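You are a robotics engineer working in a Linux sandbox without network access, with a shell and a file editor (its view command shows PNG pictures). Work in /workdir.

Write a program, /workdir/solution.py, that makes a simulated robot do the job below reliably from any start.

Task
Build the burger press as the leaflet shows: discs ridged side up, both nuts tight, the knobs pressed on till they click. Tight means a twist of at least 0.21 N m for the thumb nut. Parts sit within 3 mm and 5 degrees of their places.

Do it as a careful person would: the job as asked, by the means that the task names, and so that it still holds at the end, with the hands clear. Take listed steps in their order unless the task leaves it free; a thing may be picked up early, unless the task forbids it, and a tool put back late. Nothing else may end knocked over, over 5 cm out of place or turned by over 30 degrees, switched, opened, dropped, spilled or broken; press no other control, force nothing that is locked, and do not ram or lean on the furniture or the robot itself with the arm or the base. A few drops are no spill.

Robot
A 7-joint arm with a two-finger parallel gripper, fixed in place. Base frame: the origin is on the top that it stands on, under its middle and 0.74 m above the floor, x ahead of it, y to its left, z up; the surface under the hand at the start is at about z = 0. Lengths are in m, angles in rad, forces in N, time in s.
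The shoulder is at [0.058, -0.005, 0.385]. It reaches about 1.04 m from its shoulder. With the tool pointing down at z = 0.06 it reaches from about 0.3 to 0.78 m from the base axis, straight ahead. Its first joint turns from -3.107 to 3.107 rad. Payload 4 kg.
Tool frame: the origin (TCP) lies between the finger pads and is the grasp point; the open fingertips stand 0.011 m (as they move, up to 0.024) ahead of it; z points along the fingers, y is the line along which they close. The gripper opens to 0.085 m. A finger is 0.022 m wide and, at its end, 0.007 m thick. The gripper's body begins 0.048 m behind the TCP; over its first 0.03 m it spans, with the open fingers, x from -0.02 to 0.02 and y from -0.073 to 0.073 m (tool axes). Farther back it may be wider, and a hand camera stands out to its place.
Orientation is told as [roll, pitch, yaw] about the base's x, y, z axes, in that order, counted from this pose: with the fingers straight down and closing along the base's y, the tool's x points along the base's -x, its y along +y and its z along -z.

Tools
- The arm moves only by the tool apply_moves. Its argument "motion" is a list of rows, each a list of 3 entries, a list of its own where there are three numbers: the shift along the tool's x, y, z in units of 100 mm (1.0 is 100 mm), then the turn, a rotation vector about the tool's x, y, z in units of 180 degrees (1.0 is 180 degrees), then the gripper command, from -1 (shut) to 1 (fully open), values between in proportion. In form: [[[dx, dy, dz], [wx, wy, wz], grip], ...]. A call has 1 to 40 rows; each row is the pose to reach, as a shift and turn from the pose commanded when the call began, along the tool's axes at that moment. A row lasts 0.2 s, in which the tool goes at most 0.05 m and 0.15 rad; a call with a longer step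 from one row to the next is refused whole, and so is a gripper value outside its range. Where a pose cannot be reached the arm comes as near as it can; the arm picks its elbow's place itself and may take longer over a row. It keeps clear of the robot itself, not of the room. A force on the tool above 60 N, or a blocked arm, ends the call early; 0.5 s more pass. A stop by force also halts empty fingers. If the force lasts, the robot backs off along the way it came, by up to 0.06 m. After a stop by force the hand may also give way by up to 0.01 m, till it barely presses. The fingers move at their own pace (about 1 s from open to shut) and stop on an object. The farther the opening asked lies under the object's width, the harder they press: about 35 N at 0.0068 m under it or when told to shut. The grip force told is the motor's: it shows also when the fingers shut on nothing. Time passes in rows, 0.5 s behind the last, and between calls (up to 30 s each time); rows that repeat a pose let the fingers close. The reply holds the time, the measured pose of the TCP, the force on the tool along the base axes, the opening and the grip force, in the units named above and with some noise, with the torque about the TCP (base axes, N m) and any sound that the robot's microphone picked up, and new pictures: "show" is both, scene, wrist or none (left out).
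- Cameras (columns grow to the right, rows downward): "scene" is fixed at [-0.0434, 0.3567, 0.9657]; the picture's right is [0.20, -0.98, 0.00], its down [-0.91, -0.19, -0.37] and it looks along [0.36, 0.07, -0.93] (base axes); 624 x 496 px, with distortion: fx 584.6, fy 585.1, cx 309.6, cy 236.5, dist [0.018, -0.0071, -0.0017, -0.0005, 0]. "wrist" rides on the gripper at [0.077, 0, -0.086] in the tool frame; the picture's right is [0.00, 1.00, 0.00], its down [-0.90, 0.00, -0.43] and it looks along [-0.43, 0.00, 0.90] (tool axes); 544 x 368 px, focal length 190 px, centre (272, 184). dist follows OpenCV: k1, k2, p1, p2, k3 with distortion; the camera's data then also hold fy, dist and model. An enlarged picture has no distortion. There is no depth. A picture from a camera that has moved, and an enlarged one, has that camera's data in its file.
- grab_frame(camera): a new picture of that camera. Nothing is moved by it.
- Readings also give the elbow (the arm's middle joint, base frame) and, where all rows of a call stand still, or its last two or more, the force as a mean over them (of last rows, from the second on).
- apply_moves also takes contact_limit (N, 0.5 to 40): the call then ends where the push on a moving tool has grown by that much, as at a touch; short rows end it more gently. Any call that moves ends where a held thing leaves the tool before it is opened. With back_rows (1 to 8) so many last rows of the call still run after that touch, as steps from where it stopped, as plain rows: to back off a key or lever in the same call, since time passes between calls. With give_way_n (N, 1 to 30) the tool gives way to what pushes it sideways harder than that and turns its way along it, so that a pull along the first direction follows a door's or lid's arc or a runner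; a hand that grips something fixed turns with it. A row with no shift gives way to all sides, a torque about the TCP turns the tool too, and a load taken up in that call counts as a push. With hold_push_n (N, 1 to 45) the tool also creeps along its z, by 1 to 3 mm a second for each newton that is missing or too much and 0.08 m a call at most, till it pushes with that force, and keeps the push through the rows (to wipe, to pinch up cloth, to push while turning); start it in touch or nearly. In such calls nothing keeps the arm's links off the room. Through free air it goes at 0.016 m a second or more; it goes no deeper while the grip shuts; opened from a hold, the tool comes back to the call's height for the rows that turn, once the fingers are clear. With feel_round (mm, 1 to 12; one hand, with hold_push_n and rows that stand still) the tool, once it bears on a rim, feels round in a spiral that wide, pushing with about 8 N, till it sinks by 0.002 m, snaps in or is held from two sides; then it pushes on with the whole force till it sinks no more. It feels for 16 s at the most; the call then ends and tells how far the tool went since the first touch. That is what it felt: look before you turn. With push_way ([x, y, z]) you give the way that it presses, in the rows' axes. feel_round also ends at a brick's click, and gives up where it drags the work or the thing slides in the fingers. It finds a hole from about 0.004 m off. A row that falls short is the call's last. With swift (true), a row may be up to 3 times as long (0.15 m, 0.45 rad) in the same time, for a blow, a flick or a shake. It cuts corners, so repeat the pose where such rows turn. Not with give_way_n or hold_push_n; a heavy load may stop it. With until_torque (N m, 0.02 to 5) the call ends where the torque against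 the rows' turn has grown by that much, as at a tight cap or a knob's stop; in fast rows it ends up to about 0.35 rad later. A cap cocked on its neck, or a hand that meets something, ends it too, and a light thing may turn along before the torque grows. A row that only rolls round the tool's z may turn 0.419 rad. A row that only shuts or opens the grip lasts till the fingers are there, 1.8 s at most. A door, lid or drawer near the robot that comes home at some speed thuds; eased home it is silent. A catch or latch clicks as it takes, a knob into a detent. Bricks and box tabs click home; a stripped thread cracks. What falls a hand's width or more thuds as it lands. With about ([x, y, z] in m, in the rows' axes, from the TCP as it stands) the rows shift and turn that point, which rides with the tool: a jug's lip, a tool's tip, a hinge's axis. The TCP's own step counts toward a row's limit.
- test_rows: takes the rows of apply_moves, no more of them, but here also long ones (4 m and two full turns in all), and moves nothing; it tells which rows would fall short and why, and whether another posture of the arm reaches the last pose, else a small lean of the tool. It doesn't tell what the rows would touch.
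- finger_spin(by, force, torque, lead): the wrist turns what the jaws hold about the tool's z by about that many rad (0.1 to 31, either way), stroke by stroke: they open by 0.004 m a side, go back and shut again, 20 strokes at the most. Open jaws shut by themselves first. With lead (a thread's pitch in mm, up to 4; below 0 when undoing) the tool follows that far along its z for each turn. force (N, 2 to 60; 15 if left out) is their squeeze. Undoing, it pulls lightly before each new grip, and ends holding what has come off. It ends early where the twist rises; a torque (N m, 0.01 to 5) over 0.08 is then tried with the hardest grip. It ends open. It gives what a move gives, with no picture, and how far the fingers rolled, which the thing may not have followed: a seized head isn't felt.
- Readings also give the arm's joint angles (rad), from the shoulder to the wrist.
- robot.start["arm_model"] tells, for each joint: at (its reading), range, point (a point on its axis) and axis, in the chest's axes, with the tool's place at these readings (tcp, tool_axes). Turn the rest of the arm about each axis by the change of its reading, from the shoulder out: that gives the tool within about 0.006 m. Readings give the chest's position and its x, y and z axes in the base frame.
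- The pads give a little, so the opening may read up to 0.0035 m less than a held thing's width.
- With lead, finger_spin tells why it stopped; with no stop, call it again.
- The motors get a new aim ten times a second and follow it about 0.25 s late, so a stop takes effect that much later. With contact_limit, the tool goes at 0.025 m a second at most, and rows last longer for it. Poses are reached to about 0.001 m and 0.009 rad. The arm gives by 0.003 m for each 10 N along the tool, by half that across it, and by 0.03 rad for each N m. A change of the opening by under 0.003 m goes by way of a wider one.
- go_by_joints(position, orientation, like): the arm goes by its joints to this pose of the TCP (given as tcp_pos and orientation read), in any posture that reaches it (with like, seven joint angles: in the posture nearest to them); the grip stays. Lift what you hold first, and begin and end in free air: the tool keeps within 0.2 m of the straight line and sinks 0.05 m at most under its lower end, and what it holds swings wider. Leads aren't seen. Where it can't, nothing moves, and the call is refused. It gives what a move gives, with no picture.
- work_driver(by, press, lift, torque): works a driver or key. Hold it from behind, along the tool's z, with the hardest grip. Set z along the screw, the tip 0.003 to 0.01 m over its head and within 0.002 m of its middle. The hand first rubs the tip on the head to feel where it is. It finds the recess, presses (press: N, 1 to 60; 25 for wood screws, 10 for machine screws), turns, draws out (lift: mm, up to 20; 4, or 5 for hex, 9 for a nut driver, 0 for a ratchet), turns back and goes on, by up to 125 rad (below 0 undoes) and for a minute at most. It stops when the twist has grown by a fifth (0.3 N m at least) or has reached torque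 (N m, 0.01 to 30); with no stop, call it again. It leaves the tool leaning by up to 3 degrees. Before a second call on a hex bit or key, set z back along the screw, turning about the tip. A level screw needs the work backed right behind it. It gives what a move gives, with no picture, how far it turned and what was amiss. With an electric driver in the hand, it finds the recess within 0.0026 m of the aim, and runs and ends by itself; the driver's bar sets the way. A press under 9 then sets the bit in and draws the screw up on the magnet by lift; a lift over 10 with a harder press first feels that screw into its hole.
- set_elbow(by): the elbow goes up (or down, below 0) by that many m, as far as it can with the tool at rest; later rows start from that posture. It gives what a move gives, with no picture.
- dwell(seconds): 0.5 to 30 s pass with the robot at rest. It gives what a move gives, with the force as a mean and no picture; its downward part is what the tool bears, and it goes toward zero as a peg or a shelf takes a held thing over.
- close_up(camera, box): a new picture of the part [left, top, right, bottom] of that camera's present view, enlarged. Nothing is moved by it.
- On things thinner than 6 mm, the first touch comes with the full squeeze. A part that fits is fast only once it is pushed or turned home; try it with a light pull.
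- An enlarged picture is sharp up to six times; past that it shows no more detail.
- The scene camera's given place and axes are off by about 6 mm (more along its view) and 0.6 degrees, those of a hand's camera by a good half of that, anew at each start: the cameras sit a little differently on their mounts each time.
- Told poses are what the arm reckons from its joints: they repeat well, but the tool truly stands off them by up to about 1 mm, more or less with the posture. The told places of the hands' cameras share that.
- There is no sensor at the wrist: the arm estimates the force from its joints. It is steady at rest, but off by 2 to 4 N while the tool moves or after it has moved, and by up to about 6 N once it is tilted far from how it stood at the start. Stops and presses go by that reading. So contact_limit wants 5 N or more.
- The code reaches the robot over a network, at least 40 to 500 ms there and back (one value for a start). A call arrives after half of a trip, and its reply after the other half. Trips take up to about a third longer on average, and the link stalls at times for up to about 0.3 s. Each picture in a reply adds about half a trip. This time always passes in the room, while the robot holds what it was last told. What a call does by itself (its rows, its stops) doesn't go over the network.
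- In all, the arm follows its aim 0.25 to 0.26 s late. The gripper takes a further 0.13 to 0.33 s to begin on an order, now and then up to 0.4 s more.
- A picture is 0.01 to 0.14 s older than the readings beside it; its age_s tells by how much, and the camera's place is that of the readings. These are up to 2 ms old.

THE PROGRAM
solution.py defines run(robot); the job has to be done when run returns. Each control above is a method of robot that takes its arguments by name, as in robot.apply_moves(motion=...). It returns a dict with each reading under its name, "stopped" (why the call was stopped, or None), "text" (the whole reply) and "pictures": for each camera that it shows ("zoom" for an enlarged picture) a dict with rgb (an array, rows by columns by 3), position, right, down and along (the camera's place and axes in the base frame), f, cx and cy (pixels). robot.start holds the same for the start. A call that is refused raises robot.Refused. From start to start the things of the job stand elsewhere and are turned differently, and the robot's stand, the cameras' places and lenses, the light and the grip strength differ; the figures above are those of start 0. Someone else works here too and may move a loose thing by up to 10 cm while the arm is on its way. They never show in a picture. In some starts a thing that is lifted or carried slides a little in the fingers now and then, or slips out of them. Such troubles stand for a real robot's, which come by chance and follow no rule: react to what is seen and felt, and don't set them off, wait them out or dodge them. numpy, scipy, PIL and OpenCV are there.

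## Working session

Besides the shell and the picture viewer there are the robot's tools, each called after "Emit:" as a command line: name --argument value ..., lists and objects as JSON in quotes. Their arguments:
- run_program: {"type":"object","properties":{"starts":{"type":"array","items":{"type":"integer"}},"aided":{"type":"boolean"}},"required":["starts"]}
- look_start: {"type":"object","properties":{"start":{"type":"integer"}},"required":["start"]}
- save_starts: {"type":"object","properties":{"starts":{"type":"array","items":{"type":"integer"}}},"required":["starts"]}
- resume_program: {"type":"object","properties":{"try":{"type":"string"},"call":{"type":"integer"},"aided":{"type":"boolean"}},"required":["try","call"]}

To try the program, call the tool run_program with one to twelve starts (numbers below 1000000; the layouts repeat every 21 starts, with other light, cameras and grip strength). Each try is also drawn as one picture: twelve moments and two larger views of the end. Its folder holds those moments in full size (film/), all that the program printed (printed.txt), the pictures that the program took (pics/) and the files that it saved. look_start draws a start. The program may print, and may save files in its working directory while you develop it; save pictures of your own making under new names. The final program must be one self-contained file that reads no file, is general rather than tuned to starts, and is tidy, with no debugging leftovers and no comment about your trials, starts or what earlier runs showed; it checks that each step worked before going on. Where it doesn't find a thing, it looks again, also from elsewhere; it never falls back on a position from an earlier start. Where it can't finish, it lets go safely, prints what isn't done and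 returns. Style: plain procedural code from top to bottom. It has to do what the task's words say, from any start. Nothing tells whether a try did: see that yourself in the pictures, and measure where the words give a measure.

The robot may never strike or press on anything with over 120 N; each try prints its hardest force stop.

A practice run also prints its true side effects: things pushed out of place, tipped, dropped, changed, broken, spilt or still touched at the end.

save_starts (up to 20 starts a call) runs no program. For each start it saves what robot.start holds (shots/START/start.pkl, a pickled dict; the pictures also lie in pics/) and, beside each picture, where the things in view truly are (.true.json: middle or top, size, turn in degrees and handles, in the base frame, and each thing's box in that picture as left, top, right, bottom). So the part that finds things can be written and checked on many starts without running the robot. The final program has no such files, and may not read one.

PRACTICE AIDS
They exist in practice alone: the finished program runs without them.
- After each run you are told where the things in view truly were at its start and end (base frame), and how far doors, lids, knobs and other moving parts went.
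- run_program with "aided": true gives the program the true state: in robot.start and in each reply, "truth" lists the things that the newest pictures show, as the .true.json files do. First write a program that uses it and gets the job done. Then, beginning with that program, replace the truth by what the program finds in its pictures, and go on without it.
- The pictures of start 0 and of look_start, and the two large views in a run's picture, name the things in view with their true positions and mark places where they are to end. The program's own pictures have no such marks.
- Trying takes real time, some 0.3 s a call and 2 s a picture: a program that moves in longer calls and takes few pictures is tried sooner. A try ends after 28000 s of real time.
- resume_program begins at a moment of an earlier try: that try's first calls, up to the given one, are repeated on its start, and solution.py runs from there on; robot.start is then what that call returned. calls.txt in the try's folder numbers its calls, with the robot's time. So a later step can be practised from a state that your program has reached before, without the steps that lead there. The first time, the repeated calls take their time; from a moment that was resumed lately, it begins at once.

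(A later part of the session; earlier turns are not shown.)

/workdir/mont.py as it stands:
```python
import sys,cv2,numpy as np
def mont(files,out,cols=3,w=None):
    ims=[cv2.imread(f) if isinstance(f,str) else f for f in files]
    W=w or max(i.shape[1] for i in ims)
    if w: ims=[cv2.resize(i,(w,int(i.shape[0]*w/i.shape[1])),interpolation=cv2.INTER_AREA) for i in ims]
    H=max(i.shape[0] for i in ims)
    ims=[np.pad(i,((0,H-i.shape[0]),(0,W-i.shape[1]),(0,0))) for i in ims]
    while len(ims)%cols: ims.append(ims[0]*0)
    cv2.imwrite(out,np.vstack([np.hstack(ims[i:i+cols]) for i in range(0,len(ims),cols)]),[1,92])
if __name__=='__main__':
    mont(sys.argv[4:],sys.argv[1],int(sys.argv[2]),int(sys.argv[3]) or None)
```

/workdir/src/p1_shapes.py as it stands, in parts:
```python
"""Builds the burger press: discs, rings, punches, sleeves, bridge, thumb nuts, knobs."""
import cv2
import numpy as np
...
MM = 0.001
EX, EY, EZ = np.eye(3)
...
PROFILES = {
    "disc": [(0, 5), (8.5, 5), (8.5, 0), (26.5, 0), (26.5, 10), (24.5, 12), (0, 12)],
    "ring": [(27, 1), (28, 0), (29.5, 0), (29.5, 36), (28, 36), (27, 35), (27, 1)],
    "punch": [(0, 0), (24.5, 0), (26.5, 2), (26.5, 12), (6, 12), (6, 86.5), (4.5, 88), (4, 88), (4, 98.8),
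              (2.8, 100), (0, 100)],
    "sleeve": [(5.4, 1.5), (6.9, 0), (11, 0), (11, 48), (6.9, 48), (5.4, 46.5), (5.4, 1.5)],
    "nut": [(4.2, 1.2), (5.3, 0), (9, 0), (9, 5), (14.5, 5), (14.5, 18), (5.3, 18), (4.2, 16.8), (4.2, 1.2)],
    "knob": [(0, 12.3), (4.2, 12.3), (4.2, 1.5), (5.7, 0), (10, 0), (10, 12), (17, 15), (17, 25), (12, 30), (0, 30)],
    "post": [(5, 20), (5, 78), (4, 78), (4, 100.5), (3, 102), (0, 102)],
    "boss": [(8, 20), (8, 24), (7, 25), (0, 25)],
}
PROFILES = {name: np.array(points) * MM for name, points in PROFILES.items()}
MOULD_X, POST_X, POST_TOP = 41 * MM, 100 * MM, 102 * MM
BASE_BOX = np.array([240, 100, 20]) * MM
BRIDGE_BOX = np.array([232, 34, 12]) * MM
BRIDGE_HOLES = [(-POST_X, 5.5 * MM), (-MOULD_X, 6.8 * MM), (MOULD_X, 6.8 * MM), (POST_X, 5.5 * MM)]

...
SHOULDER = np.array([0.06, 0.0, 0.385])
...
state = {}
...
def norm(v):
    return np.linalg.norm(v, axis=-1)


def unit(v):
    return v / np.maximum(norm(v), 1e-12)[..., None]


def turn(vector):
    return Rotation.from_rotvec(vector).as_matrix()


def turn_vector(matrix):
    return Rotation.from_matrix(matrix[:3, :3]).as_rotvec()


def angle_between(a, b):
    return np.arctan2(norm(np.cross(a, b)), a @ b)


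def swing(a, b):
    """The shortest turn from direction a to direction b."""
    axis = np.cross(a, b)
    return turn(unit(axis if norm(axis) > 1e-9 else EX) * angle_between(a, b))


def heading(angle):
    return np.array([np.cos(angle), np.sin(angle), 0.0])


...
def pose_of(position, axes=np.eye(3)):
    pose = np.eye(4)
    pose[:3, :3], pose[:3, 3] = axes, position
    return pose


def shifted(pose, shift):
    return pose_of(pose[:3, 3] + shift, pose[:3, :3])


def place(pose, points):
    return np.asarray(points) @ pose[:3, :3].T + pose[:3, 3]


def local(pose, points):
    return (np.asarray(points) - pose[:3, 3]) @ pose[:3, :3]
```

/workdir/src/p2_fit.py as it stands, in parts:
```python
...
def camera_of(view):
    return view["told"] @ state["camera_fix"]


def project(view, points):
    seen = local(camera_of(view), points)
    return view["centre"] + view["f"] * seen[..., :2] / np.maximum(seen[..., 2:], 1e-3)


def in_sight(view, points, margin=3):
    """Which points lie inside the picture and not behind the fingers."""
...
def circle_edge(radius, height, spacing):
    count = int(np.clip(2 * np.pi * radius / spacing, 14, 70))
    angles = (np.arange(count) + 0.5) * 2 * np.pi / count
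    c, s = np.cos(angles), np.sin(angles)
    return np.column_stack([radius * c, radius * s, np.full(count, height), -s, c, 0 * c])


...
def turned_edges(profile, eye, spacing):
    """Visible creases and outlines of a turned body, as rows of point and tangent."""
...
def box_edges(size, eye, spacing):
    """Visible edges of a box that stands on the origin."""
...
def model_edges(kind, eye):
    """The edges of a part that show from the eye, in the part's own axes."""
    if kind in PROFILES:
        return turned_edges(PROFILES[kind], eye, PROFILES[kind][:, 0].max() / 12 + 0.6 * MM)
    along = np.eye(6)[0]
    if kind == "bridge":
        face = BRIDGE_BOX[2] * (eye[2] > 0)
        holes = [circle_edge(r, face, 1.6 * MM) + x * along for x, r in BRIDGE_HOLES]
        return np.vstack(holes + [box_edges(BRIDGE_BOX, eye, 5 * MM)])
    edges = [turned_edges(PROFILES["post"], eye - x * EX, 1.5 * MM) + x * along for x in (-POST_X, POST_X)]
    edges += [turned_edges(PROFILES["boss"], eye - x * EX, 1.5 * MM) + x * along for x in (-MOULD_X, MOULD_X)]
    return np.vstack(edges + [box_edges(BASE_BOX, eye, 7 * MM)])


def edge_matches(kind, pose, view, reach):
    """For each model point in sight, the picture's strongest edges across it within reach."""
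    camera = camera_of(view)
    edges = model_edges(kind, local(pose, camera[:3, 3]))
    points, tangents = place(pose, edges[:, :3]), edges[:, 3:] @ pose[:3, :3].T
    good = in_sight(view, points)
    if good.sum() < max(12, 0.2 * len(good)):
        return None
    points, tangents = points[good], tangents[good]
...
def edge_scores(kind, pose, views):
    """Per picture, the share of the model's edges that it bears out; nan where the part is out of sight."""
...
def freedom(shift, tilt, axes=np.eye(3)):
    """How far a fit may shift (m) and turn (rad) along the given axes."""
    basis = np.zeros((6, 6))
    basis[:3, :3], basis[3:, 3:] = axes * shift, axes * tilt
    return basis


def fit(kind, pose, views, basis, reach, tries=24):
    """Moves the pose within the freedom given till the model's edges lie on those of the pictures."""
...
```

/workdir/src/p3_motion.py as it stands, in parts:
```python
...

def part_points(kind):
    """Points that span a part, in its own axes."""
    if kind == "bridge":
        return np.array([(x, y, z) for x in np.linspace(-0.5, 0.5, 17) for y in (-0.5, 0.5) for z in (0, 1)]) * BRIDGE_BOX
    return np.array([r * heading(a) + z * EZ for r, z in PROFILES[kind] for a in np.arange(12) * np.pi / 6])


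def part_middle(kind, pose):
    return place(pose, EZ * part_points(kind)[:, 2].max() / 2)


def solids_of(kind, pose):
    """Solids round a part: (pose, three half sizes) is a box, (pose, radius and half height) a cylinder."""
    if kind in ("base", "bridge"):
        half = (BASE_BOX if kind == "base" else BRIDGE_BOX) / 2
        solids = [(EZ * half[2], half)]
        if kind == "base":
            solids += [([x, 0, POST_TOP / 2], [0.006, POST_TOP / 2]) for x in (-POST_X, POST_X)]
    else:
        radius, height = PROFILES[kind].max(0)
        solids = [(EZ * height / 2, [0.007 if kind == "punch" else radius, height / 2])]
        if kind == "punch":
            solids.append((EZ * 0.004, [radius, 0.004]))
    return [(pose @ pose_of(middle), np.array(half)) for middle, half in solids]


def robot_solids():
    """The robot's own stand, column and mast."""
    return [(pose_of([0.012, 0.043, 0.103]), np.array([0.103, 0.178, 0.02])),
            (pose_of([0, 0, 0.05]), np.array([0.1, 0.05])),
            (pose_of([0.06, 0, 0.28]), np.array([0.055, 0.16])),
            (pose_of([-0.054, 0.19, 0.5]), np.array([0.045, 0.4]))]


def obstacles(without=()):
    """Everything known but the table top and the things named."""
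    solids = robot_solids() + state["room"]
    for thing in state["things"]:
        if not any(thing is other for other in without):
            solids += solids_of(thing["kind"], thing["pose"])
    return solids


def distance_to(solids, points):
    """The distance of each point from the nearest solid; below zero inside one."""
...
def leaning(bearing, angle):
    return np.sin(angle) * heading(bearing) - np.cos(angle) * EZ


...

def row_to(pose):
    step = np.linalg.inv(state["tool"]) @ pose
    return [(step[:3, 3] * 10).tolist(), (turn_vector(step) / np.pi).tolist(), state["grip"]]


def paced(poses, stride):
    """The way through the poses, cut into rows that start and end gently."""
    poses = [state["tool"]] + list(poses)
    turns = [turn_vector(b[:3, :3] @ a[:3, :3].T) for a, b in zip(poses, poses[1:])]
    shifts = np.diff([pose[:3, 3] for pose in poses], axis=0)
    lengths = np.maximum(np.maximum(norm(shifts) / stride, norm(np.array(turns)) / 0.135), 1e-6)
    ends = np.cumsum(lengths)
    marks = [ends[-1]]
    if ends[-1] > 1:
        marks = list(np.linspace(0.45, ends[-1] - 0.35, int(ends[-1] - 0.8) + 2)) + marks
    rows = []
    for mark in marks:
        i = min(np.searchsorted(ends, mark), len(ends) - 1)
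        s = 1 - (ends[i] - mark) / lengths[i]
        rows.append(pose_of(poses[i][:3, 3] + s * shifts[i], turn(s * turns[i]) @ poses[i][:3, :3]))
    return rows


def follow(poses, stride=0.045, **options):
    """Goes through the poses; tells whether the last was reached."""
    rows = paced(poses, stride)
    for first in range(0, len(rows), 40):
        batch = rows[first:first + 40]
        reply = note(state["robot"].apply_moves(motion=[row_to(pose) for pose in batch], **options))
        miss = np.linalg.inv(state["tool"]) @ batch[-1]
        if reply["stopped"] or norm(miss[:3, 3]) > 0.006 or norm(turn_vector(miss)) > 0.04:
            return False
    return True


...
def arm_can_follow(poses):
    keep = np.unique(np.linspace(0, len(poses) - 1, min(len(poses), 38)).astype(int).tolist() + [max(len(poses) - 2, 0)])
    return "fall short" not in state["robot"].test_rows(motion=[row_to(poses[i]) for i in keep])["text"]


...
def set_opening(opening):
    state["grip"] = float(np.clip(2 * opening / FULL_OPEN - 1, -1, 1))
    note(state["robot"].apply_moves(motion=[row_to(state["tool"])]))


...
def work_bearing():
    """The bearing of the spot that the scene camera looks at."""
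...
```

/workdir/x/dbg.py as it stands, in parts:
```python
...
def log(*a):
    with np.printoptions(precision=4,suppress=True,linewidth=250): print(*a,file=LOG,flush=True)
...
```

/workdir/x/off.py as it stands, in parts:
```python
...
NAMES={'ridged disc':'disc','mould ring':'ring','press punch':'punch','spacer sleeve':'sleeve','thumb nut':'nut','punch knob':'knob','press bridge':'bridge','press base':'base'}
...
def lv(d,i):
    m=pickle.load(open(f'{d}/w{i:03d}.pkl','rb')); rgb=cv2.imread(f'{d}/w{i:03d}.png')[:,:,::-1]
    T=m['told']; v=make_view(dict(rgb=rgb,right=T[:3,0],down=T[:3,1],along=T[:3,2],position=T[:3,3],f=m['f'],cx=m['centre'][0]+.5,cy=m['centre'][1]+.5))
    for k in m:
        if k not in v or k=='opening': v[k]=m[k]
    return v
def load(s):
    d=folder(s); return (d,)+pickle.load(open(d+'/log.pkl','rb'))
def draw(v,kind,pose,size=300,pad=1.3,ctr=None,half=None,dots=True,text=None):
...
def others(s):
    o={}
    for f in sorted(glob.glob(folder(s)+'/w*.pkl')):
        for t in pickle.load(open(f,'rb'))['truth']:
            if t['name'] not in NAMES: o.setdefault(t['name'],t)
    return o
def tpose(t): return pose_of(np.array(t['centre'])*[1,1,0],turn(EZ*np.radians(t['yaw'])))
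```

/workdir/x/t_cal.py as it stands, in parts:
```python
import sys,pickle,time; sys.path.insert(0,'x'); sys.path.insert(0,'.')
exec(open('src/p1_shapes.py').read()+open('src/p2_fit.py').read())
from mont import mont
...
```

```bash
cd /workdir
python3 - <<'E'
exec(open('x/off.py').read())
from collections import defaultdict
S=defaultdict(list); woods=[]
def feat(c): L=np.log(c+4.); return np.stack([L[...,0]-L[...,1],L[...,1]-L[...,2],L[...,1]],-1)
def samp(v,P):
    P=P[in_sight(v,P)]; u=project(v,P).round().astype(int); return feat(v['rgb'][u[:,1],u[:,0]])
for s in range(21):
    d,wide,T,out=load(s); fix,got=pickle.load(open(f'x/cache/fine{s}.pkl','rb')); state['camera_fix']=fix
    W=[lv(d,i) for i in wide]; o=others(s)
    g=np.random.default_rng(0).uniform(-1,1,(3000,3))*[1,1,0]
    F=np.vstack([samp(v,place(tpose(o['press leaflet']),g*[.5,.22,0]+[0,-.35,0])) for v in W])
    w=np.median(F[(F[:,0]>.15)&(F[:,1]>.2)&(F[:,0]<.5)],0); woods.append(w)
    S['wood']+=list(F[(F[:,0]>.15)&(F[:,1]>.2)&(F[:,0]<.5)][::20]-w)
    for v in W:
        for n,h in (('mould board',.09),('press parts board',.12)):
            f=samp(v,place(tpose(o[n]),g[:200]*h+EZ*.008))
            if len(f)>30: S[n].append(np.median(f,0)-w)
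    for k,t,ids,P,q in got:
        pts={'disc':(.015,.012),'punch':(.02,.012),'sleeve':(.009,.048),'nut':(.01,.018),'knob':(.007,.03),'ring':(.0287,.036),'base':(.025,.02),'bridge':(.012,.012)}[k]
        pts=place(P,circle_edge(*pts,.002)[:,:3])
        for tag,VV in (('',W),('_c',[lv(d,i) for i in ids])):
            for v in VV:
                f=samp(v,pts)
                if len(f)>8: S[k+tag].append(np.median(f,0)-w)
print(np.percentile(woods,[0,50,100],axis=0).T.ravel())
np.set_printoptions(precision=2)
for k in sorted(S): print(k.ljust(18),*np.percentile(S[k],[2,10,50,90,98],axis=0).T)
E
```

```text
[0.175 0.264 0.335 0.338 0.385 0.468 4.727 4.883 5.176]
base               [-0.64 -0.62 -0.46 -0.38 -0.33] [-0.29 -0.24 -0.16 -0.06 -0.03] [-0.39 -0.33 -0.16  0.02  0.19]
base_c             [-0.67 -0.65 -0.6  -0.45 -0.39] [-0.21 -0.18 -0.07 -0.01  0.01] [-0.59 -0.51 -0.32 -0.15 -0.04]
bridge             [-0.27 -0.24 -0.2  -0.17 -0.14] [-0.37 -0.36 -0.31 -0.27 -0.25] [-0.35 -0.2   0.01  0.48  0.63]
bridge_c           [-0.28 -0.25 -0.22 -0.18 -0.15] [-0.39 -0.37 -0.33 -0.27 -0.24] [-0.34 -0.25  0.23  0.63  0.76]
disc               [-0.28 -0.25 -0.23 -0.22 -0.22] [-0.36 -0.35 -0.33 -0.32 -0.32] [0.35 0.38 0.51 0.6  0.68]
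disc_c             [-0.26 -0.24 -0.23 -0.21 -0.21] [-0.36 -0.34 -0.33 -0.31 -0.3 ] [0.13 0.23 0.43 0.57 0.64]
knob               [0.29 0.6  1.   1.15 1.19] [-0.35 -0.32 -0.24 -0.19  0.01] [-1.44 -1.28 -1.04 -0.64 -0.28]
knob_c             [0.32 0.45 0.89 1.11 1.29] [-0.36 -0.34 -0.28 -0.19  0.16] [-1.61 -1.47 -0.97 -0.46 -0.29]
mould board        [-0.27 -0.25 -0.23 -0.22 -0.21] [-0.4  -0.38 -0.37 -0.35 -0.34] [-0.86 -0.84 -0.7  -0.6  -0.52]
nut                [-0.27 -0.23  0.06  0.09  0.15] [-0.34  0.11  0.8   0.94  1.15] [-0.85 -0.61 -0.41  0.42  0.57]
nut_c              [-0.17 -0.05  0.05  0.15  0.24] [0.08 0.58 0.8  0.95 1.11] [-1.16 -0.76 -0.29  0.32  0.49]
press parts board  [-0.25 -0.23 -0.22 -0.21 -0.21] [-0.34 -0.33 -0.31 -0.3  -0.29] [0.15 0.22 0.37 0.46 0.51]
punch              [-0.29 -0.25 -0.23 -0.21 -0.17] [-0.42 -0.37 -0.34 -0.31 -0.28] [-0.07  0.12  0.38  0.63  0.74]
punch_c            [-0.3  -0.26 -0.24 -0.21 -0.2 ] [-0.4  -0.38 -0.35 -0.31 -0.3 ] [-0.    0.2   0.44  0.64  0.71]
ring               [-0.28 -0.26 -0.21 -0.11 -0.05] [-0.43 -0.39 -0.32 -0.21 -0.13] [-0.84 -0.21  0.25  0.61  0.67]
ring_c             [-0.3  -0.27 -0.21 -0.17 -0.15] [-0.44 -0.38 -0.32 -0.26 -0.23] [-0.37 -0.26  0.3   0.68  0.76]
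sleeve             [-0.27 -0.22 -0.19 -0.1  -0.03] [-0.38 -0.35 -0.32 -0.23 -0.1 ] [-1.29 -1.14 -0.8  -0.43 -0.27]
sleeve_c           [-0.26 -0.24 -0.22 -0.18  0.04] [-0.38 -0.37 -0.35 -0.3   0.06] [-1.47 -1.35 -0.81 -0.53 -0.41]
wood               [-0.05 -0.03 -0.    0.04  0.1 ] [-0.12 -0.06  0.    0.07  0.15] [-0.99 -0.3   0.    0.15  0.21]
```

```bash
cd /workdir && python3 - <<'E'
s=open('src/p1_shapes.py').read()
s=s.replace('"boss": [(8, 20), (8, 24), (7, 25), (0, 25)]','"boss": [(8.8, 20), (8.8, 22.5), (7.1, 25), (0, 25)]')
s=s.replace('"post": [(5, 20), (5, 78), (4, 78), (4, 100.5)','"post": [(4.8, 20), (4.8, 77), (4, 78), (4, 100.3)')
s=s.replace('[(4.2, 1.2), (5.3, 0), (9, 0), (9, 5), (14.5, 5), (14.5, 18), (5.3, 18), (4.2, 16.8), (4.2, 1.2)]','[(4.6, 1.6), (5.3, 0), (9, 0), (9, 5), (14.5, 5), (14.5, 18), (5.3, 18), (4.6, 16.4), (4.6, 1.6)]')
s=s.replace('[(27, 1), (28, 0), (29.5, 0), (29.5, 36), (28, 36), (27, 35), (27, 1)]','[(27.1, 1.5), (27.9, 0), (29.5, 0), (29.5, 36), (27.9, 36), (27.1, 34.5), (27.1, 1.5)]')
s=s.replace('(26.5, 10), (24.5, 12), (0, 12)]','(26.5, 10), (24.6, 12.3), (0, 12.3)]').replace('[(0, 5), (8.5, 5), (8.5, 0)','[(0, 5), (9.5, 5), (9.5, 0)')
a=s.index('BASE_BOX ='); b=s.index('BRIDGE_HOLES')
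s=s[:a]+'''BOXES = {"base": (239, 99, 19.5), "bridge": (231.7, 33.7, 12), "dark board": (190, 270, 8),
         "pale board": (260, 260, 8), "rib": (8, 60, 10), "leaflet": (420, 324, 1)}
BOXES = {name: np.array(size) * MM for name, size in BOXES.items()}
RIBS = np.array([(-70, 90, 8), (70, 90, 8)]) * MM
'''+s[b:]
open('src/p1_shapes.py','w').write(s)

s=open('src/p2_fit.py').read()
a=s.index('    along = np.eye(6)[0]'); b=s.index('def edge_matches')
s=s[:a]+'''    along, size = np.eye(6)[0], BOXES[kind]
    edges = [box_edges(size, eye, size.sum() / 55)]
    if kind == "bridge":
        edges += [circle_edge(r, size[2] * (eye[2] > 0), 1.6 * MM) + x * along for x, r in BRIDGE_HOLES]
    if kind == "base":
        edges += [turned_edges(PROFILES[name], eye - x * EX, 1.5 * MM) + x * along for name, x in BASE_PINS]
    return np.vstack(edges)


'''+s[b:]
open('src/p2_fit.py','w').write(s)
s=open('src/p1_shapes.py').read()
s=s.replace('BRIDGE_HOLES =','BASE_PINS = [("post", -POST_X), ("boss", -MOULD_X), ("boss", MOULD_X), ("post", POST_X)]\nBRIDGE_HOLES =')
open('src/p1_shapes.py','w').write(s)

s=open('src/p3_motion.py').read()
a=s.index('def part_points'); b=s.index('def obstacles')
s=s[:a]+'''def part_points(kind):
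    """Points that span a part, in its own axes."""
    if kind in BOXES:
        return BOXES[kind] * [(x, y, z) for x in np.linspace(-0.5, 0.5, 17) for y in (-0.5, 0.5) for z in (0, 1)]
    return np.array([r * heading(a) + z * EZ for r, z in PROFILES[kind] for a in np.arange(12) * np.pi / 6])


def part_height(kind):
    return BOXES[kind][2] if kind in BOXES else PROFILES[kind][:, 1].max()


def part_middle(kind, pose):
    return place(pose, EZ * part_height(kind) / 2)


def solids_of(kind, pose):
    """Solids round a part: (pose, three half sizes) is a box, (pose, radius and half height) a cylinder."""
    height = part_height(kind)
    half = BOXES[kind] / 2 if kind in BOXES else [PROFILES[kind][:, 0].max(), height / 2]
    solids = [(EZ * height / 2, half)]
    if kind == "punch":
        solids = [(EZ * height / 2, [0.007, height / 2]), (EZ * 0.006, [half[0], 0.006])]
    if kind == "base":
        solids += [([x, 0, POST_TOP / 2], [0.006, POST_TOP / 2]) for x in (-POST_X, POST_X)]
    if kind == "pale board":
        solids += [(foot + EZ * BOXES["rib"] / 2, BOXES["rib"] / 2) for foot in RIBS]
    return [(pose @ pose_of(middle), np.array(half)) for middle, half in solids]


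def robot_solids():
    """The robot's own foot, plate, column and mast."""
    return [(pose_of([0, 0, 0]), np.array([0.109, 0.043])),
            (pose_of([0, 0, 0.05]), np.array([0.09, 0.03])),
            (pose_of([0.01, 0.0415, 0.0815]), np.array([0.11, 0.175, 0.015])),
            (pose_of([0.06, 0, 0.27]), np.array([0.052, 0.175])),
            (pose_of([-0.054, 0.19, 0.5]), np.array([0.045, 0.41]))]


'''+s[b:]
a=s.index('def row_to'); b=s.index('def paced')
s=s[:a]+'''def rows_to(poses):
    """Rows for poses that follow one another; their turns run on past half a circle."""
    rows, last = [], np.zeros(3)
    for pose in poses:
        step = np.linalg.inv(state["tool"]) @ pose
        short = turn_vector(step)
        last = min((short, short - 2 * np.pi * unit(short)), key=lambda spin: norm(spin - last))
        rows.append([(step[:3, 3] * 10).tolist(), (last / np.pi).tolist(), state["grip"]])
    return rows


'''+s[b:]
s=s.replace('[row_to(pose) for pose in batch]','rows_to(batch)').replace('[row_to(poses[i]) for i in keep]','rows_to([poses[i] for i in keep])').replace('[row_to(state["tool"])]','rows_to([state["tool"]])')
open('src/p3_motion.py','w').write(s)
E
cat > src/p4_find.py <<'E'
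# ---------------------------------------------------------------------------
# Finding things. A chart is a picture laid flat on a level plane.
# ---------------------------------------------------------------------------
PITCH = 1.5 * MM
WOOD = np.array([0.23, 0.34, 0.0], np.float32)
COLOURS = {"knob": "red", "nut": "brass", "sleeve": "dark", "disc": "pale", "bridge": "grey",
           "base": "green", "dark board": "dark", "pale board": "pale"}
# Radius and height of the circle by which a kind is spotted
MARKS = {"disc": (0.026, 0.011), "ring": (0.0287, 0.036), "punch": (0.0265, 0.012), "bridge": (0.006, 0.016)}


def tints(rgb):
    """Redness, yellowness and lightness."""
    r, g, b = np.moveaxis(np.log(rgb + np.float32(4)), -1, 0)
    return np.stack([r - g, g - b, g], axis=-1)


def learn_light(views):
    """Takes the camera's colour cast and brightness from the table's wood."""
    seen = np.vstack([tints(view["rgb"][::6, ::6]).reshape(-1, 3) for view in views])
    warm = seen[(seen[:, 0] > 0.13) & (seen[:, 0] < 0.45) & (seen[:, 1] > 0.27) & (seen[:, 1] < 0.6)]
    state["cast"] = np.median(warm if len(warm) > 100 else seen, axis=0) - WOOD


def coloured(rgb, colour):
    red, yellow, light = np.moveaxis(tints(rgb) - state["cast"], -1, 0)
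    if colour == "red":
        return (red > 0.45) & (red - yellow > 0.35)
    if colour == "brass":
        return (yellow > 0.62) & (yellow - red > 0.42)
    if colour == "green":
        return (red < -0.07) & (yellow - red > 0.12)
    if colour == "wood":
        return (np.abs(red - 0.26) < 0.13) & (np.abs(yellow - 0.37) < 0.19)
    low, high = {"dark": (-9, -0.35), "pale": (-0.1, 9), "grey": (-0.7, 9)}[colour]
    return (np.abs(red - 0.04) < 0.13) & (np.abs(yellow) < 0.19) & (light > low) & (light < high)


def chart_points(area, cells, height):
    """Where cells (column, row) of a chart lie; an area is a middle and a half width."""
    middle, half = area
    flat = middle[:2] - half + np.asarray(cells) * PITCH
    return np.concatenate([flat, np.full(flat.shape[:-1] + (1,), height)], axis=-1)


def chart(view, area, height):
    count, camera = int(2 * area[1] / PITCH), camera_of(view)
    lens = np.array([[view["f"], 0, view["centre"][0]], [0, view["f"], view["centre"][1]], EZ])
    plane = np.column_stack([EX * PITCH, EY * PITCH, chart_points(area, [0, 0], height) - camera[:3, 3]])
    return cv2.warpPerspective(cv2.GaussianBlur(view["rgb"], (0, 0), 0.6), lens @ camera[:3, :3].T @ plane,
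                               (count, count), flags=cv2.INTER_LINEAR | cv2.WARP_INVERSE_MAP,
                               borderMode=cv2.BORDER_REPLICATE)


def unhidden(view, points):
    """Which points are in sight, and not behind the robot or the furniture."""
    eye = camera_of(view)[:3, 3]
    good = in_sight(view, points)
    rays = points[good] + np.linspace(0, 0.55, 14)[:, None, None] * (eye - points[good])
    good[good] = distance_to(robot_solids() + state["room"], rays).min(0) > 0
    return good


def chart_cover(view, area, height):
    """Which cells of a chart show the table."""
    count = int(2 * area[1] / PITCH)
    marks = (np.arange(count // 6) + 0.5) * count / (count // 6)
    good = unhidden(view, chart_points(area, np.dstack(np.meshgrid(marks, marks)), height))
    return cv2.resize(good.astype(np.float32), (count, count)) > 0.5


def colour_chart(views, area, height, colour):
    """For each cell, the share of the views that show that colour there."""
    covers = [chart_cover(view, area, height) for view in views]
    hits = sum(coloured(chart(view, area, height), colour) & cover for view, cover in zip(views, covers))
    return (hits / np.maximum(sum(covers), 1)).astype(np.float32)


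def peaks(response, least, most, apart):
    """The cells of the highest local maxima."""
    window = np.ones((2 * int(apart / PITCH) + 1,) * 2, np.uint8)
    rows, columns = np.nonzero((response > least) & (response >= cv2.dilate(response, window)))
    best = np.argsort(-response[rows, columns])[:most]
    return np.column_stack([columns[best], rows[best]])


def circle_response(rgb, radius):
    """How well the edges round each cell make a circle."""
    image = np.sqrt(rgb + np.float32(16))
    gx, gy = cv2.Sobel(image, -1, 1, 0), cv2.Sobel(image, -1, 0, 1)
    xx, yy, xy = (cv2.transform(a * b, np.ones((1, 3))) for a, b in ((gx, gx), (gy, gy), (gx, gy)))
    power = xx + yy + 16
    width = MM + radius / 20
    reach = int((radius + 2 * width) / PITCH)
    y, x = np.mgrid[-reach:reach + 1, -reach:reach + 1] * PITCH
    band = np.exp(-0.5 * ((np.hypot(x, y) - radius) / width) ** 2)
    band, angle = band / band.sum(), 2 * np.arctan2(y, x)
    return (cv2.filter2D((xx - yy) / power, -1, band * np.cos(angle))
            + cv2.filter2D(2 * xy / power, -1, band * np.sin(angle)))


def bridge_guesses(holes):
    """Poses of a bridge whose holes would fall on at least three of those seen."""
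    guesses = []
    apart = norm(holes[:, None] - holes)
    for i, j in zip(*np.nonzero(np.abs(apart / (POST_X + MOULD_X) - 1) < 0.09)):
        way = (holes[j] - holes[i]) / (POST_X + MOULD_X)
        middle = holes[i] + POST_X * way
        misses = [norm(holes - middle - x * way).min() for x in (-MOULD_X, POST_X)]
        if min(misses) < 0.003:
            pose = pose_of(middle - EZ * part_height("bridge"), turn(EZ * np.arctan2(way[1], way[0])))
            guesses.append((np.minimum(misses, 0.006).sum(), pose))
    return [pose for _, pose in sorted(guesses, key=lambda guess: guess[0])[:5]]


def guesses_in(view, area, kind):
    """Rough upright poses at which the view may show a part of that kind."""
    radius, height = MARKS.get(kind, (None, part_height(kind) / 2))
    rgb, cover = chart(view, area, height + 0.004), chart_cover(view, area, height + 0.004)
    if radius is None:
        mask = (coloured(rgb, COLOURS[kind]) & cover).astype(np.float32)
        response = cv2.GaussianBlur(mask, (0, 0), 0.009 / PITCH) - cv2.blur(mask, (int(0.075 / PITCH),) * 2)
    else:
        response = circle_response(rgb, radius) * cover
    if kind == "bridge":
        return bridge_guesses(chart_points(area, peaks(response, 0.15, 80, 0.008), height + 0.004))
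    cells = peaks(response, 0.2, 8 if radius else 6, 0.015)
    return [pose_of(point) for point in chart_points(area, cells, 0.004)]


def likeness(kind, pose, views):
    """How well the views bear out a part at that pose by its edges and its colour, from 0 to 1."""
    scores = []
    for view, score in zip(views, edge_scores(kind, pose, views)):
        if np.isnan(score):
            continue
        if kind in COLOURS:
            middle = part_middle(kind, pose)
            points = middle + 0.7 * (place(pose, part_points(kind)) - middle)
            columns, rows = project(view, points[in_sight(view, points)]).round().astype(int).T
            share = coloured(view["rgb"][rows, columns], COLOURS[kind]).sum() / max(len(rows), 1)
            score *= min(0.4 + share, 1)
        scores.append(score)
    return np.mean(sorted(scores)[-3:]) if scores else 0.0


def resting_axes(kind):
    """Directions in which the axis of a part may point when it is not upright."""
    tilts = {"disc": [0.3, np.pi], "ring": [0.3, 1.57], "punch": [0.2, 1.8], "sleeve": [1.57],
             "nut": [0.7, 1.57, np.pi], "knob": [1.1, 1.57, np.pi], "bridge": []}[kind]
    return [-leaning(a, tilt) for tilt in tilts
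            for a in np.linspace(0, 2 * np.pi, 1 if tilt > 3 else 6 if tilt < 1 else 10, endpoint=False)]


def settle(kind, guess, views, reach=0.008, turned_over=True):
    """The pose near the guess that the views bear out best, as (likeness, pose)."""
    def fitted(start):
        basis = freedom(reach / 2, [0.25, 0.05, 0.02] if kind == "bridge" else [0.12, 0.12, 0], start[:3, :3])
        pose = fit(kind, start, views, basis, reach, tries=12)
        sunk = max(-place(pose, part_points(kind))[:, 2].min() - 0.004, 0)
        return likeness(kind, pose, views) - 20 * sunk, pose

    results = [fitted(guess)]
    if turned_over and results[0][0] < SURE:
        middle = part_middle(kind, guess)
        turns = [swing(guess[:3, 2], axis) for axis in [EZ] + resting_axes(kind)]
        if kind == "bridge":
            turns = [turn(guess[:3, 0] * roll) for roll in (-0.45, 0.45)]
        results += [fitted(pose_of(middle, spin) @ shifted(guess, -middle)) for spin in turns]
    score, pose = max(results, key=lambda result: result[0])
    if kind in ("ring", "sleeve", "bridge") and pose[2, 2] < 0:
        pose = pose @ pose_of(EZ * part_height(kind), turn(EX * np.pi))
    return score, pose


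SURE, LIKELY = 0.6, 0.36


def overlap(a, b):
    """Whether two things would take up the same room."""
    return any(distance_to(solids_of(one["kind"], one["pose"]), part_middle(other["kind"], other["pose"])) < 0.006
               for one, other in ((a, b), (b, a)))


def find_parts(views, area, kinds):
    """The parts of those kinds that the views show, the surest first."""
    found = []
    for kind in kinds:
        tried = []
        for view in views:
            for guess in guesses_in(view, area, kind):
                if any(norm(guess[:2, 3] - spot) < near for spot, near in tried):
                    continue
                showing = [other for other in views if unhidden(other, part_middle(kind, guess)[None])[0]]
                score, pose = settle(kind, guess, showing, turned_over=kind not in MARKS)
                tried.append((guess[:2, 3], 0.02 if score > SURE or kind not in MARKS else 0.004))
                found.append({"kind": kind, "pose": pose, "score": score * (0.85 if len(showing) == 1 else 1)})
    kept = []
    for thing in sorted(found, key=lambda thing: -thing["score"]):
        if thing["score"] > LIKELY * 0.7 and not any(overlap(thing, other) for other in kept):
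            kept.append(thing)
    return kept


def find_box(views, area, kind):
    """The pose of the base or of a board, by its colour and outline, or None."""
    size, coarse = BOXES[kind], 3
    mask = colour_chart(views, area, size[2], COLOURS[kind])[::coarse, ::coarse]
    y, x = np.mgrid[-48:49, -48:49] * PITCH * coarse
    best, pose = 0.4, None
    for yaw in np.arange(60) * np.pi / 60:
        beyond = (np.abs(np.dstack([x, y]) @ turn(EZ * yaw)[:2, :2]) - size[:2] / 2).max(-1)
        inside, rim = beyond < 0, (beyond > 0) & (beyond < 0.02)
        _, score, _, cell = cv2.minMaxLoc(cv2.filter2D(mask, -1, inside / inside.sum() - 0.7 * rim / rim.sum()))
        if score > best:
            best, pose = score, pose_of(chart_points(area, np.array(cell) * coarse, 0), turn(EZ * yaw))
    if pose is None:
        return None
    pose = fit(kind, pose, views, freedom([0.004, 0.004, 0], [0, 0, 0.03]), 0.01)
    if kind == "pale board":
        quarters = [pose @ pose_of([0, 0, 0], turn(EZ * k * np.pi / 2)) for k in range(4)]
        pose = max(quarters, key=lambda board: sum(likeness("rib", board @ pose_of(foot), views) for foot in RIBS))
    return pose


def raised_points(views):
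    """Points above the table that two of the views agree on."""
    for view in views:
        if "features" not in view:
            marks, codes = cv2.SIFT_create(2500).detectAndCompute(cv2.cvtColor(view["rgb"], cv2.COLOR_RGB2GRAY), None)
            view["features"] = np.array([mark.pt for mark in marks]), codes
    points = [np.zeros((0, 3))]
    for a, b in combinations([view for view in views if len(view["features"][0]) > 10], 2):
        matches = cv2.BFMatcher().knnMatch(a["features"][1], b["features"][1], k=2)
        pairs = np.array([(m.queryIdx, m.trainIdx) for m, n in matches if m.distance < 0.75 * n.distance], int)
        rays = []
        for view, index in zip((a, b), pairs.reshape(-1, 2).T):
            flat = (view["features"][0][index] - view["centre"]) / view["f"]
            rays.append(unit(np.column_stack([flat, np.ones(len(flat))]) @ camera_of(view)[:3, :3].T))
        gap, normal = camera_of(b)[:3, 3] - camera_of(a)[:3, 3], np.cross(*rays)
        depth = (np.cross(gap, rays[1]) * normal).sum(1) / np.maximum((normal ** 2).sum(1), 1e-9)
        good = (np.abs(unit(normal) @ gap) < 0.012) & (norm(normal) > 0.12) & (depth > 0.2)
        points.append((camera_of(a)[:3, 3] + depth[:, None] * rays[0])[good])
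    points = np.vstack(points)
    return points[(points[:, 2] > 0.03) & (points[:, 2] < 0.35)]


def find_leaflet(views):
    """The pose of the slanting leaflet, its y up the slope, or None."""
    points, chance, best = raised_points(views), np.random.default_rng(0), []
    for _ in range(400 if len(points) > 20 else 0):
        a, b, c = points[chance.choice(len(points), 3, replace=False)]
        normal = unit(np.cross(b - a, c - a))
        near = points[np.abs((points - a) @ normal) < 0.008]
        if 0.3 < abs(normal[2]) < 0.85 and len(near) > len(best):
            best = near
    if len(best) < 20:
        return None
    best = best[norm(best - np.median(best, axis=0)) < 0.35]
    normal = np.linalg.svd(best - best.mean(0), full_matrices=False)[2][2]
    normal *= np.sign(normal[2])
    level = unit(np.cross(EZ, normal))
    pose = pose_of(best.mean(0), np.column_stack([level, np.cross(normal, level), normal]))
    pose = pose @ pose_of([np.percentile(local(pose, best)[:, 0], [2, 98]).mean(),
                           BOXES["leaflet"][1] / 2 - pose[2, 3] / pose[2, 1], 0])
    fits = [fit("leaflet", pose @ pose_of(EX * x), views, freedom([0.012, 0.005, 0.005], 0.02, pose[:3, :3]), 0.025)
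            for x in (-0.03, 0, 0.03)]
    return max(fits, key=lambda sheet: likeness("leaflet", sheet, views))


def map_room(views, area):
    """Notes the leaflet, what stands beside it, the walls and the bare table; tells whether that worked."""
    state["room"] = []
    leaflet = find_leaflet(views)
    if leaflet is None:
        return False
    half = BOXES["leaflet"] / 2
    foot = pose_of(place(leaflet, -EY * half) * [1, 1, 0], turn(EZ * np.arctan2(leaflet[1, 0], leaflet[0, 0])))
    back = local(foot, place(leaflet, EY * half))[1] + 0.03
    room = [(leaflet @ pose_of(-EZ * 0.1), half + EZ * 0.1), (foot @ pose_of(EY * (back + 1)), np.array([3, 1, 3]))]
    state["room"] = list(room)
    wood = cv2.erode((colour_chart(views, area, 0, "wood") > 0.4).astype(np.uint8), np.ones((9, 9), np.uint8))
    bare = local(foot, chart_points(area, np.argwhere(wood[::8, ::8])[:, ::-1] * 8, 0))
    if len(bare) < 100:
        return False
    for side in (-1, 1):
        beside = (foot @ pose_of([side * (half[0] + 0.1), back / 2 + 0.01, 0]), np.array([0.1, back / 2, 0.11]))
        if (distance_to([beside], place(foot, bare)) < 0).sum() * (8 * PITCH) ** 2 < 0.2 * 0.2 * back:
            room.append(beside)
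        room.append((foot @ pose_of(EX * side * (np.percentile(side * bare[:, 0], 99.7) + 1)), np.array([1, 3, 3])))
    state.update(room=room, table=(foot, np.percentile(bare[:, 1], 0.5)))
    return True


E
sed -i 's/^import cv2$/from itertools import combinations\n\nimport cv2/' src/p1_shapes.py
cat > x/t_room.py <<'E'
exec(open('x/off.py').read())
from multiprocessing import Pool
cv2.setNumThreads(1)
def bearing(s):
    st=pickle.load(open(f'shots/{s}/start.pkl','rb'))
    class R: start=st
    state['robot']=R; return work_bearing()
def one(s):
    d,wide,T,out=load(s); fix,got=pickle.load(open(f'x/cache/fine{s}.pkl','rb')); state['camera_fix']=fix if len(sys.argv)<2 else np.eye(4)
    W=[lv(d,i) for i in wide]; o=others(s); t0=time.time(); area=(SHOULDER+.3*heading(bearing(s)),.9)
    learn_light(W); ok=map_room(W,area)
    if not ok: return f'{s} FAIL'
    L=tpose(o['press leaflet']); foot,front=state['table']; e=np.linalg.inv(L)@foot
    txt=f"{s} foot {np.round(e[:2,3]*1e3)} {np.degrees(turn_vector(e)[2]):.1f} front {front:.2f} {[round(float(local(foot,P[:3,3])[0]),2) for P,h in state['room'][2:]]} rob {local(foot,[0,0,0])[:2].round(2)}"
    for k,t in (('base',[t for t in T if t['name']=='press base'][0]),('dark board',o['mould board']),('pale board',o['press parts board'])):
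        P=find_box(W,area,k)
        if P is None: txt+=' NONE'; continue
        e=np.linalg.inv(tpose(t))@P; a=np.degrees(turn_vector(e)[2]); a=a if k=='pale board' else (a+90)%180-90
        txt+=f' | {norm(e[:2,3])*1e3:.1f} {a:.1f}'
    if len(sys.argv)<2: pickle.dump({k:state[k] for k in('room','table','cast')}|{'area':area},open(f'x/cache/room{s}.pkl','wb'))
    return txt+f' {time.time()-t0:.0f}s'
if __name__=='__main__':
    for l in Pool(2).map(one,range(21)): print(l)
E
export OMP_NUM_THREADS=1 OPENBLAS_NUM_THREADS=1; time python3 x/t_room.py 2>&1 | tail -30
```

```text
0 foot [ 67. -95.] 0.4 front -0.57 [-0.31, -1.54, 1.73] rob [ 0.44 -0.48] | 1.0 0.0 | 1.5 0.1 | 0.8 0.1 3s
1 foot [ -0. -96.] -0.3 front -0.57 [-0.31, -1.84, 1.65] rob [-0.33 -0.47] | 0.7 0.2 | 1.8 -0.2 | 1.2 -0.3 3s
2 foot [  0. -95.] 0.1 front -0.57 [-0.31, -1.77, 1.79] rob [-0.27 -0.46] | 1.2 -0.2 | 1.1 0.0 | 1.7 0.0 3s
3 foot [ -1. -95.] 0.2 front -0.57 [-0.31, -1.72, 1.8] rob [ 0.23 -0.46] | 1.1 0.4 | 1.8 0.4 | 1.9 0.1 4s
4 foot [  1. -95.] -0.0 front -0.57 [-0.31, -1.83, 1.7] rob [-0.32 -0.46] | 0.9 0.0 | 0.6 0.1 | 1.3 -0.3 4s
5 foot [  0. -94.] 0.4 front -0.57 [-0.31, -1.84, 1.69] rob [-0.33 -0.46] | 0.5 0.2 | 1.0 -0.2 | 0.7 0.0 4s
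6 foot [-27. -95.] -0.3 front -0.58 [-0.31, -1.83, 1.68] rob [-0.34 -0.45] | 0.4 0.0 | 1.3 -0.1 | 1.3 0.0 3s
7 foot [  1. -95.] 0.2 front -0.56 [-0.31, -1.84, 1.74] rob [-0.28 -0.46] | 0.2 -0.1 | 0.7 -0.0 | 0.6 0.0 3s
8 foot [ -0. -95.] 0.0 front -0.57 [-0.31, -1.53, 1.79] rob [ 0.53 -0.46] | 0.7 0.0 | 0.6 -0.0 | 0.3 -0.2 3s
9 foot [  1. -96.] 0.0 front -0.56 [-0.31, -1.83, 1.73] rob [-0.27 -0.46] | 0.9 0.0 | 0.4 0.5 | 1.2 0.0 4s
10 foot [  2. -96.] 0.0 front -0.56 [-0.31, -1.6, 1.79] rob [ 0.43 -0.46] | 1.6 -0.4 | 1.3 -0.2 | 0.9 -0.3 3s
11 foot [ -0. -95.] 0.0 front -0.57 [-0.31, -1.7, 1.78] rob [ 0.31 -0.48] | 0.9 0.5 | 0.6 0.1 | 0.0 0.3 4s
12 foot [  0. -96.] 0.1 front -0.57 [-0.31, -1.8, 1.79] rob [-0.32 -0.46] | 1.1 -0.3 | 1.3 -0.3 | 1.3 0.1 3s
13 foot [  1. -95.] -0.0 front -0.57 [-0.31, -1.68, 1.8] rob [ 0.33 -0.46] | 0.2 -0.1 | 1.4 0.0 | 0.8 -0.1 3s
14 foot [ -0. -94.] -0.5 front -0.58 [-0.31, -1.85, 1.65] rob [-0.39 -0.47] | 0.4 -0.1 | 0.6 -0.1 | 0.1 -0.1 4s
15 foot [  0. -97.] -0.1 front -0.57 [-0.31, -1.81, 1.67] rob [-0.37 -0.46] | 1.0 -0.3 | 0.8 -0.2 | 0.6 -0.0 4s
16 foot [-105.  -93.] -0.3 front -0.57 [-1.59, 0.31, 1.62] rob [ 0.44 -0.46] | 1.4 -0.6 | 1.1 -0.1 | 0.0 -0.2 2s
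17 foot [-27. -94.] -0.4 front -0.58 [-0.31, -1.83, 1.66] rob [-0.36 -0.47] | 1.2 0.0 | 0.4 0.0 | 1.1 0.1 3s
18 foot [  0. -95.] 0.1 front -0.57 [-0.31, -1.73, 1.79] rob [ 0.33 -0.46] | 0.7 -0.2 | 1.4 0.1 | 0.4 0.1 4s
19 foot [  2. -97.] -0.0 front -0.56 [-0.31, -1.63, 1.79] rob [ 0.43 -0.46] | 1.6 -0.3 | 1.2 -0.1 | 2.0 -0.1 3s
20 foot [ -0. -96.] 0.0 front -0.57 [-1.89, 1.68] rob [-0.35 -0.45] | 0.4 0.2 | 0.9 0.2 | 0.4 0.0 3s
real	0m42.227s
user	1m11.543s
sys	0m2.285s
```

```bash
cd /workdir && cat > x/t_parts.py <<'E'
exec(open('x/off.py').read())
from multiprocessing import Pool
cv2.setNumThreads(1)
KINDS=['disc','ring','punch','sleeve','bridge','nut','knob']
def one(s):
    d,wide,T,out=load(s); fix,got=pickle.load(open(f'x/cache/fine{s}.pkl','rb')); state['camera_fix']=fix
    state.update(pickle.load(open(f'x/cache/room{s}.pkl','rb')))
    W=[lv(d,i) for i in wide]; t0=time.time()
    F=find_parts(W,state['area'],KINDS); txt=f'{s:2d} '; used=[]
    for k in KINDS:
        txt+=k[:2]+':'
        for t in T:
            if NAMES.get(t['name'])==k:
                m=[f for f in F if f['kind']==k and norm(part_middle(k,f['pose'])-t['centre'])<.015]
                if not m: txt+='MISS,'; continue
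                f=m[0]; used.append(id(f)); e=norm(part_middle(k,f['pose'])-t['centre'])*1e3; tl=np.degrees(angle_between(f['pose'][:3,2],EZ))
                txt+=f"{f['score']*100:.0f}"+(f'({e:.0f}mm)' if e>4 else '')+(f"[{tl:.0f}/{t['tilt']}]" if abs(tl-t['tilt'])>12 else '')+','
        txt+=' '
    txt+=' FP '+' '.join(f"{f['kind'][:2]}{f['score']*100:.0f}"+(str(f['pose'][:2,3].round(2)) if f['score']>.4 else '') for f in [f for f in F if id(f) not in used][:5])
    return txt+f' {time.time()-t0:.0f}s'
if __name__=='__main__':
    for l in Pool(2).map(one,[int(a) for a in sys.argv[1:]] or range(21)): print(l)
E
export OMP_NUM_THREADS=1 OPENBLAS_NUM_THREADS=1; time python3 x/t_parts.py 2>&1 | tail -30
```

```text
 0 di:57(5mm),58(4mm), ri:60,64, pu:57,61, sl:63,MISS, br:69, nu:37,57, kn:40(11mm)[45/0],62,  FP sl31 sl31 sl30 sl29 ri26 9s
 1 di:53,57, ri:58,59, pu:43(4mm),57, sl:MISS,MISS, br:53(9mm), nu:59,56, kn:52,57,  FP sl34 sl31 sl31 di28 sl28 13s
 2 di:60,63, ri:72,69, pu:75,68, sl:27(6mm),66, br:57, nu:74,50, kn:67,64,  FP sl33 sl27 sl26 di26 12s
 3 di:55,63, ri:67,60, pu:66,MISS, sl:66,56, br:67, nu:69(4mm),55, kn:64,70,  FP di52[0.39 0.35] 12s
 4 di:65,61, ri:66,69, pu:73,73, sl:42,MISS, br:73, nu:72,57, kn:70,75,  FP sl31 sl27 sl26 di26 12s
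 5 di:58,60, ri:70,73, pu:73,72, sl:74,35, br:82, nu:65,72, kn:77,75,  FP sl32 di28 sl27 11s
 6 di:64,64, ri:78,82, pu:78,72, sl:75,MISS, br:81, nu:80,66, kn:71,77,  FP sl31 sl29 sl29 sl27 di27 8s
 7 di:63,61, ri:68,70, pu:73,73, sl:67,32, br:45(7mm), nu:81,65, kn:66,73,  FP sl42[0.11 0.02] sl35 sl33 sl30 sl30 10s
 8 di:65,66, ri:60,69, pu:73,74, sl:72,78, br:77, nu:61,81, kn:72,68,  FP  10s
 9 di:63,64, ri:75,76, pu:60,75, sl:45(4mm),38, br:84, nu:74,76, kn:63,72,  FP sl40 sl32 sl29 di27 11s
10 di:65,73, ri:72,73, pu:66,74, sl:MISS,70, br:76, nu:MISS,68, kn:60,82,  FP br37 sl34 sl31 sl30 di30 11s
11 di:70,67, ri:80,79, pu:80,76, sl:73,77, br:94, nu:66,73, kn:67,75,  FP sl36 sl28 sl27 sl26 10s
12 di:56,59, ri:59,58, pu:68,65, sl:31,MISS, br:70, nu:70,67, kn:47,57,  FP sl28 12s
13 di:61,57, ri:68,70, pu:69,67, sl:MISS,27(5mm), br:78, nu:68,80, kn:67,61,  FP sl37 sl33 sl27 sl25 sl25 11s
14 di:48(6mm),59, ri:55,54, pu:51,54, sl:MISS,31(9mm), br:68, nu:67,64, kn:57,67,  FP sl27 sl26 12s
15 di:58,58, ri:63,62, pu:70,MISS, sl:MISS,MISS, br:77, nu:56,61, kn:53,63,  FP di48[0.23 0.39] sl28 di28 12s
16 di:58,49, ri:61,60, pu:64,65(4mm), sl:46(11mm),MISS, br:MISS, nu:56(7mm),80, kn:71,42(7mm),  FP sl53[ 0.37 -0.08] sl44[0.62 0.06] sl41[0.47 0.23] sl27 sl26 5s
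17 di:69,53, ri:67,64, pu:71,65, sl:MISS,60, br:84, nu:64,64, kn:65,67,  FP sl30 di26 br25 8s
18 di:54,54, ri:62,64, pu:71,73, sl:60,MISS, br:75, nu:67,64, kn:45(9mm),  FP sl54[0.82 0.6 ] sl42[0.72 0.71] sl38 sl27 10s
19 di:58(7mm),51(6mm), ri:68(5mm),65(5mm), pu:37(10mm),44, sl:53(5mm),34(5mm), br:73(4mm), nu:72(4mm),66(5mm), kn:72,66(4mm),  FP sl36 sl29 11s
20 di:60,60, ri:73,74, pu:73,77, sl:MISS,35, br:80, nu:72,71, kn:73,56,  FP sl40 sl34 sl32 sl30 sl29 11s
real	2m5.793s
user	3m35.813s
sys	0m6.238s
```

```bash
cd /workdir && python3 - <<'E'
exec(open('x/off.py').read())
ims=[]; np.set_printoptions(precision=2)
for s in (0,1,10,13,15,16,19):
    d,wide,T,out=load(s); fix,got=pickle.load(open(f'x/cache/fine{s}.pkl','rb')); state['camera_fix']=fix
    state.update(pickle.load(open(f'x/cache/room{s}.pkl','rb')))
    k,t,ids,P,q=min([g for g in got if g[0]=='sleeve'],key=lambda g:g[1]['centre'][2])
    for v in [v for v in [lv(d,i) for i in wide] if in_sight(v,P[:3,3])][-2:]+[lv(d,ids[0])]:
        ims.append(draw(v,k,P,150,1.8,dots=False,text=str(s)))
        m=np.zeros(v['rgb'].shape[:2],np.uint8); cv2.fillConvexPoly(m,cv2.convexHull(project(v,place(P,part_points(k)*[.7,.7,1])).astype(np.int32)),1)
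        if s in(1,13,15,19): print(s,*np.percentile(tints(v['rgb'][m>0])-state['cast'],[15,50,85],axis=0).T,edge_scores(k,P,[v]))
mont(ims,'v/a.jpg',11)
E
```

```text
1 [0.01 0.19 0.3 ] [-0.05  0.08  0.39] [-2.16 -1.16 -0.87] [0.42]
1 [0.01 0.16 0.29] [-0.04  0.1   0.36] [-1.88 -0.83 -0.69] [0.66]
1 [-0.    0.21  0.31] [-0.08  0.14  0.45] [-2.8  -1.41 -0.94] [0.69]
13 [-0.02  0.05  0.34] [-0.05  0.01  0.44] [-2.02 -0.74 -0.19] [0.74]
13 [-0.    0.18  0.27] [-0.04  0.13  0.4 ] [-2.37 -1.15 -0.51] [0.59]
13 [0.01 0.18 0.27] [-0.04  0.14  0.37] [-2.67 -1.43 -1.15] [0.79]
15 [0.2  0.23 0.27] [0.25 0.31 0.36] [-1.35 -1.29 -1.2 ] [0.48]
15 [-0.    0.2   0.25] [-0.06  0.23  0.34] [-1.7  -1.2  -1.03] [0.55]
15 [-0.03  0.16  0.29] [-0.05  0.12  0.45] [-2.84 -1.46 -0.86] [0.73]
19 [0.03 0.19 0.26] [0.02 0.2  0.37] [-1.86 -1.55 -1.36] [0.36]
19 [0.01 0.2  0.28] [-0.02  0.24  0.43] [-2.14 -1.4  -1.17] [0.35]
19 [-0.01  0.23  0.3 ] [-0.04  0.3   0.47] [-3.01 -1.59 -0.83] [0.85]
```

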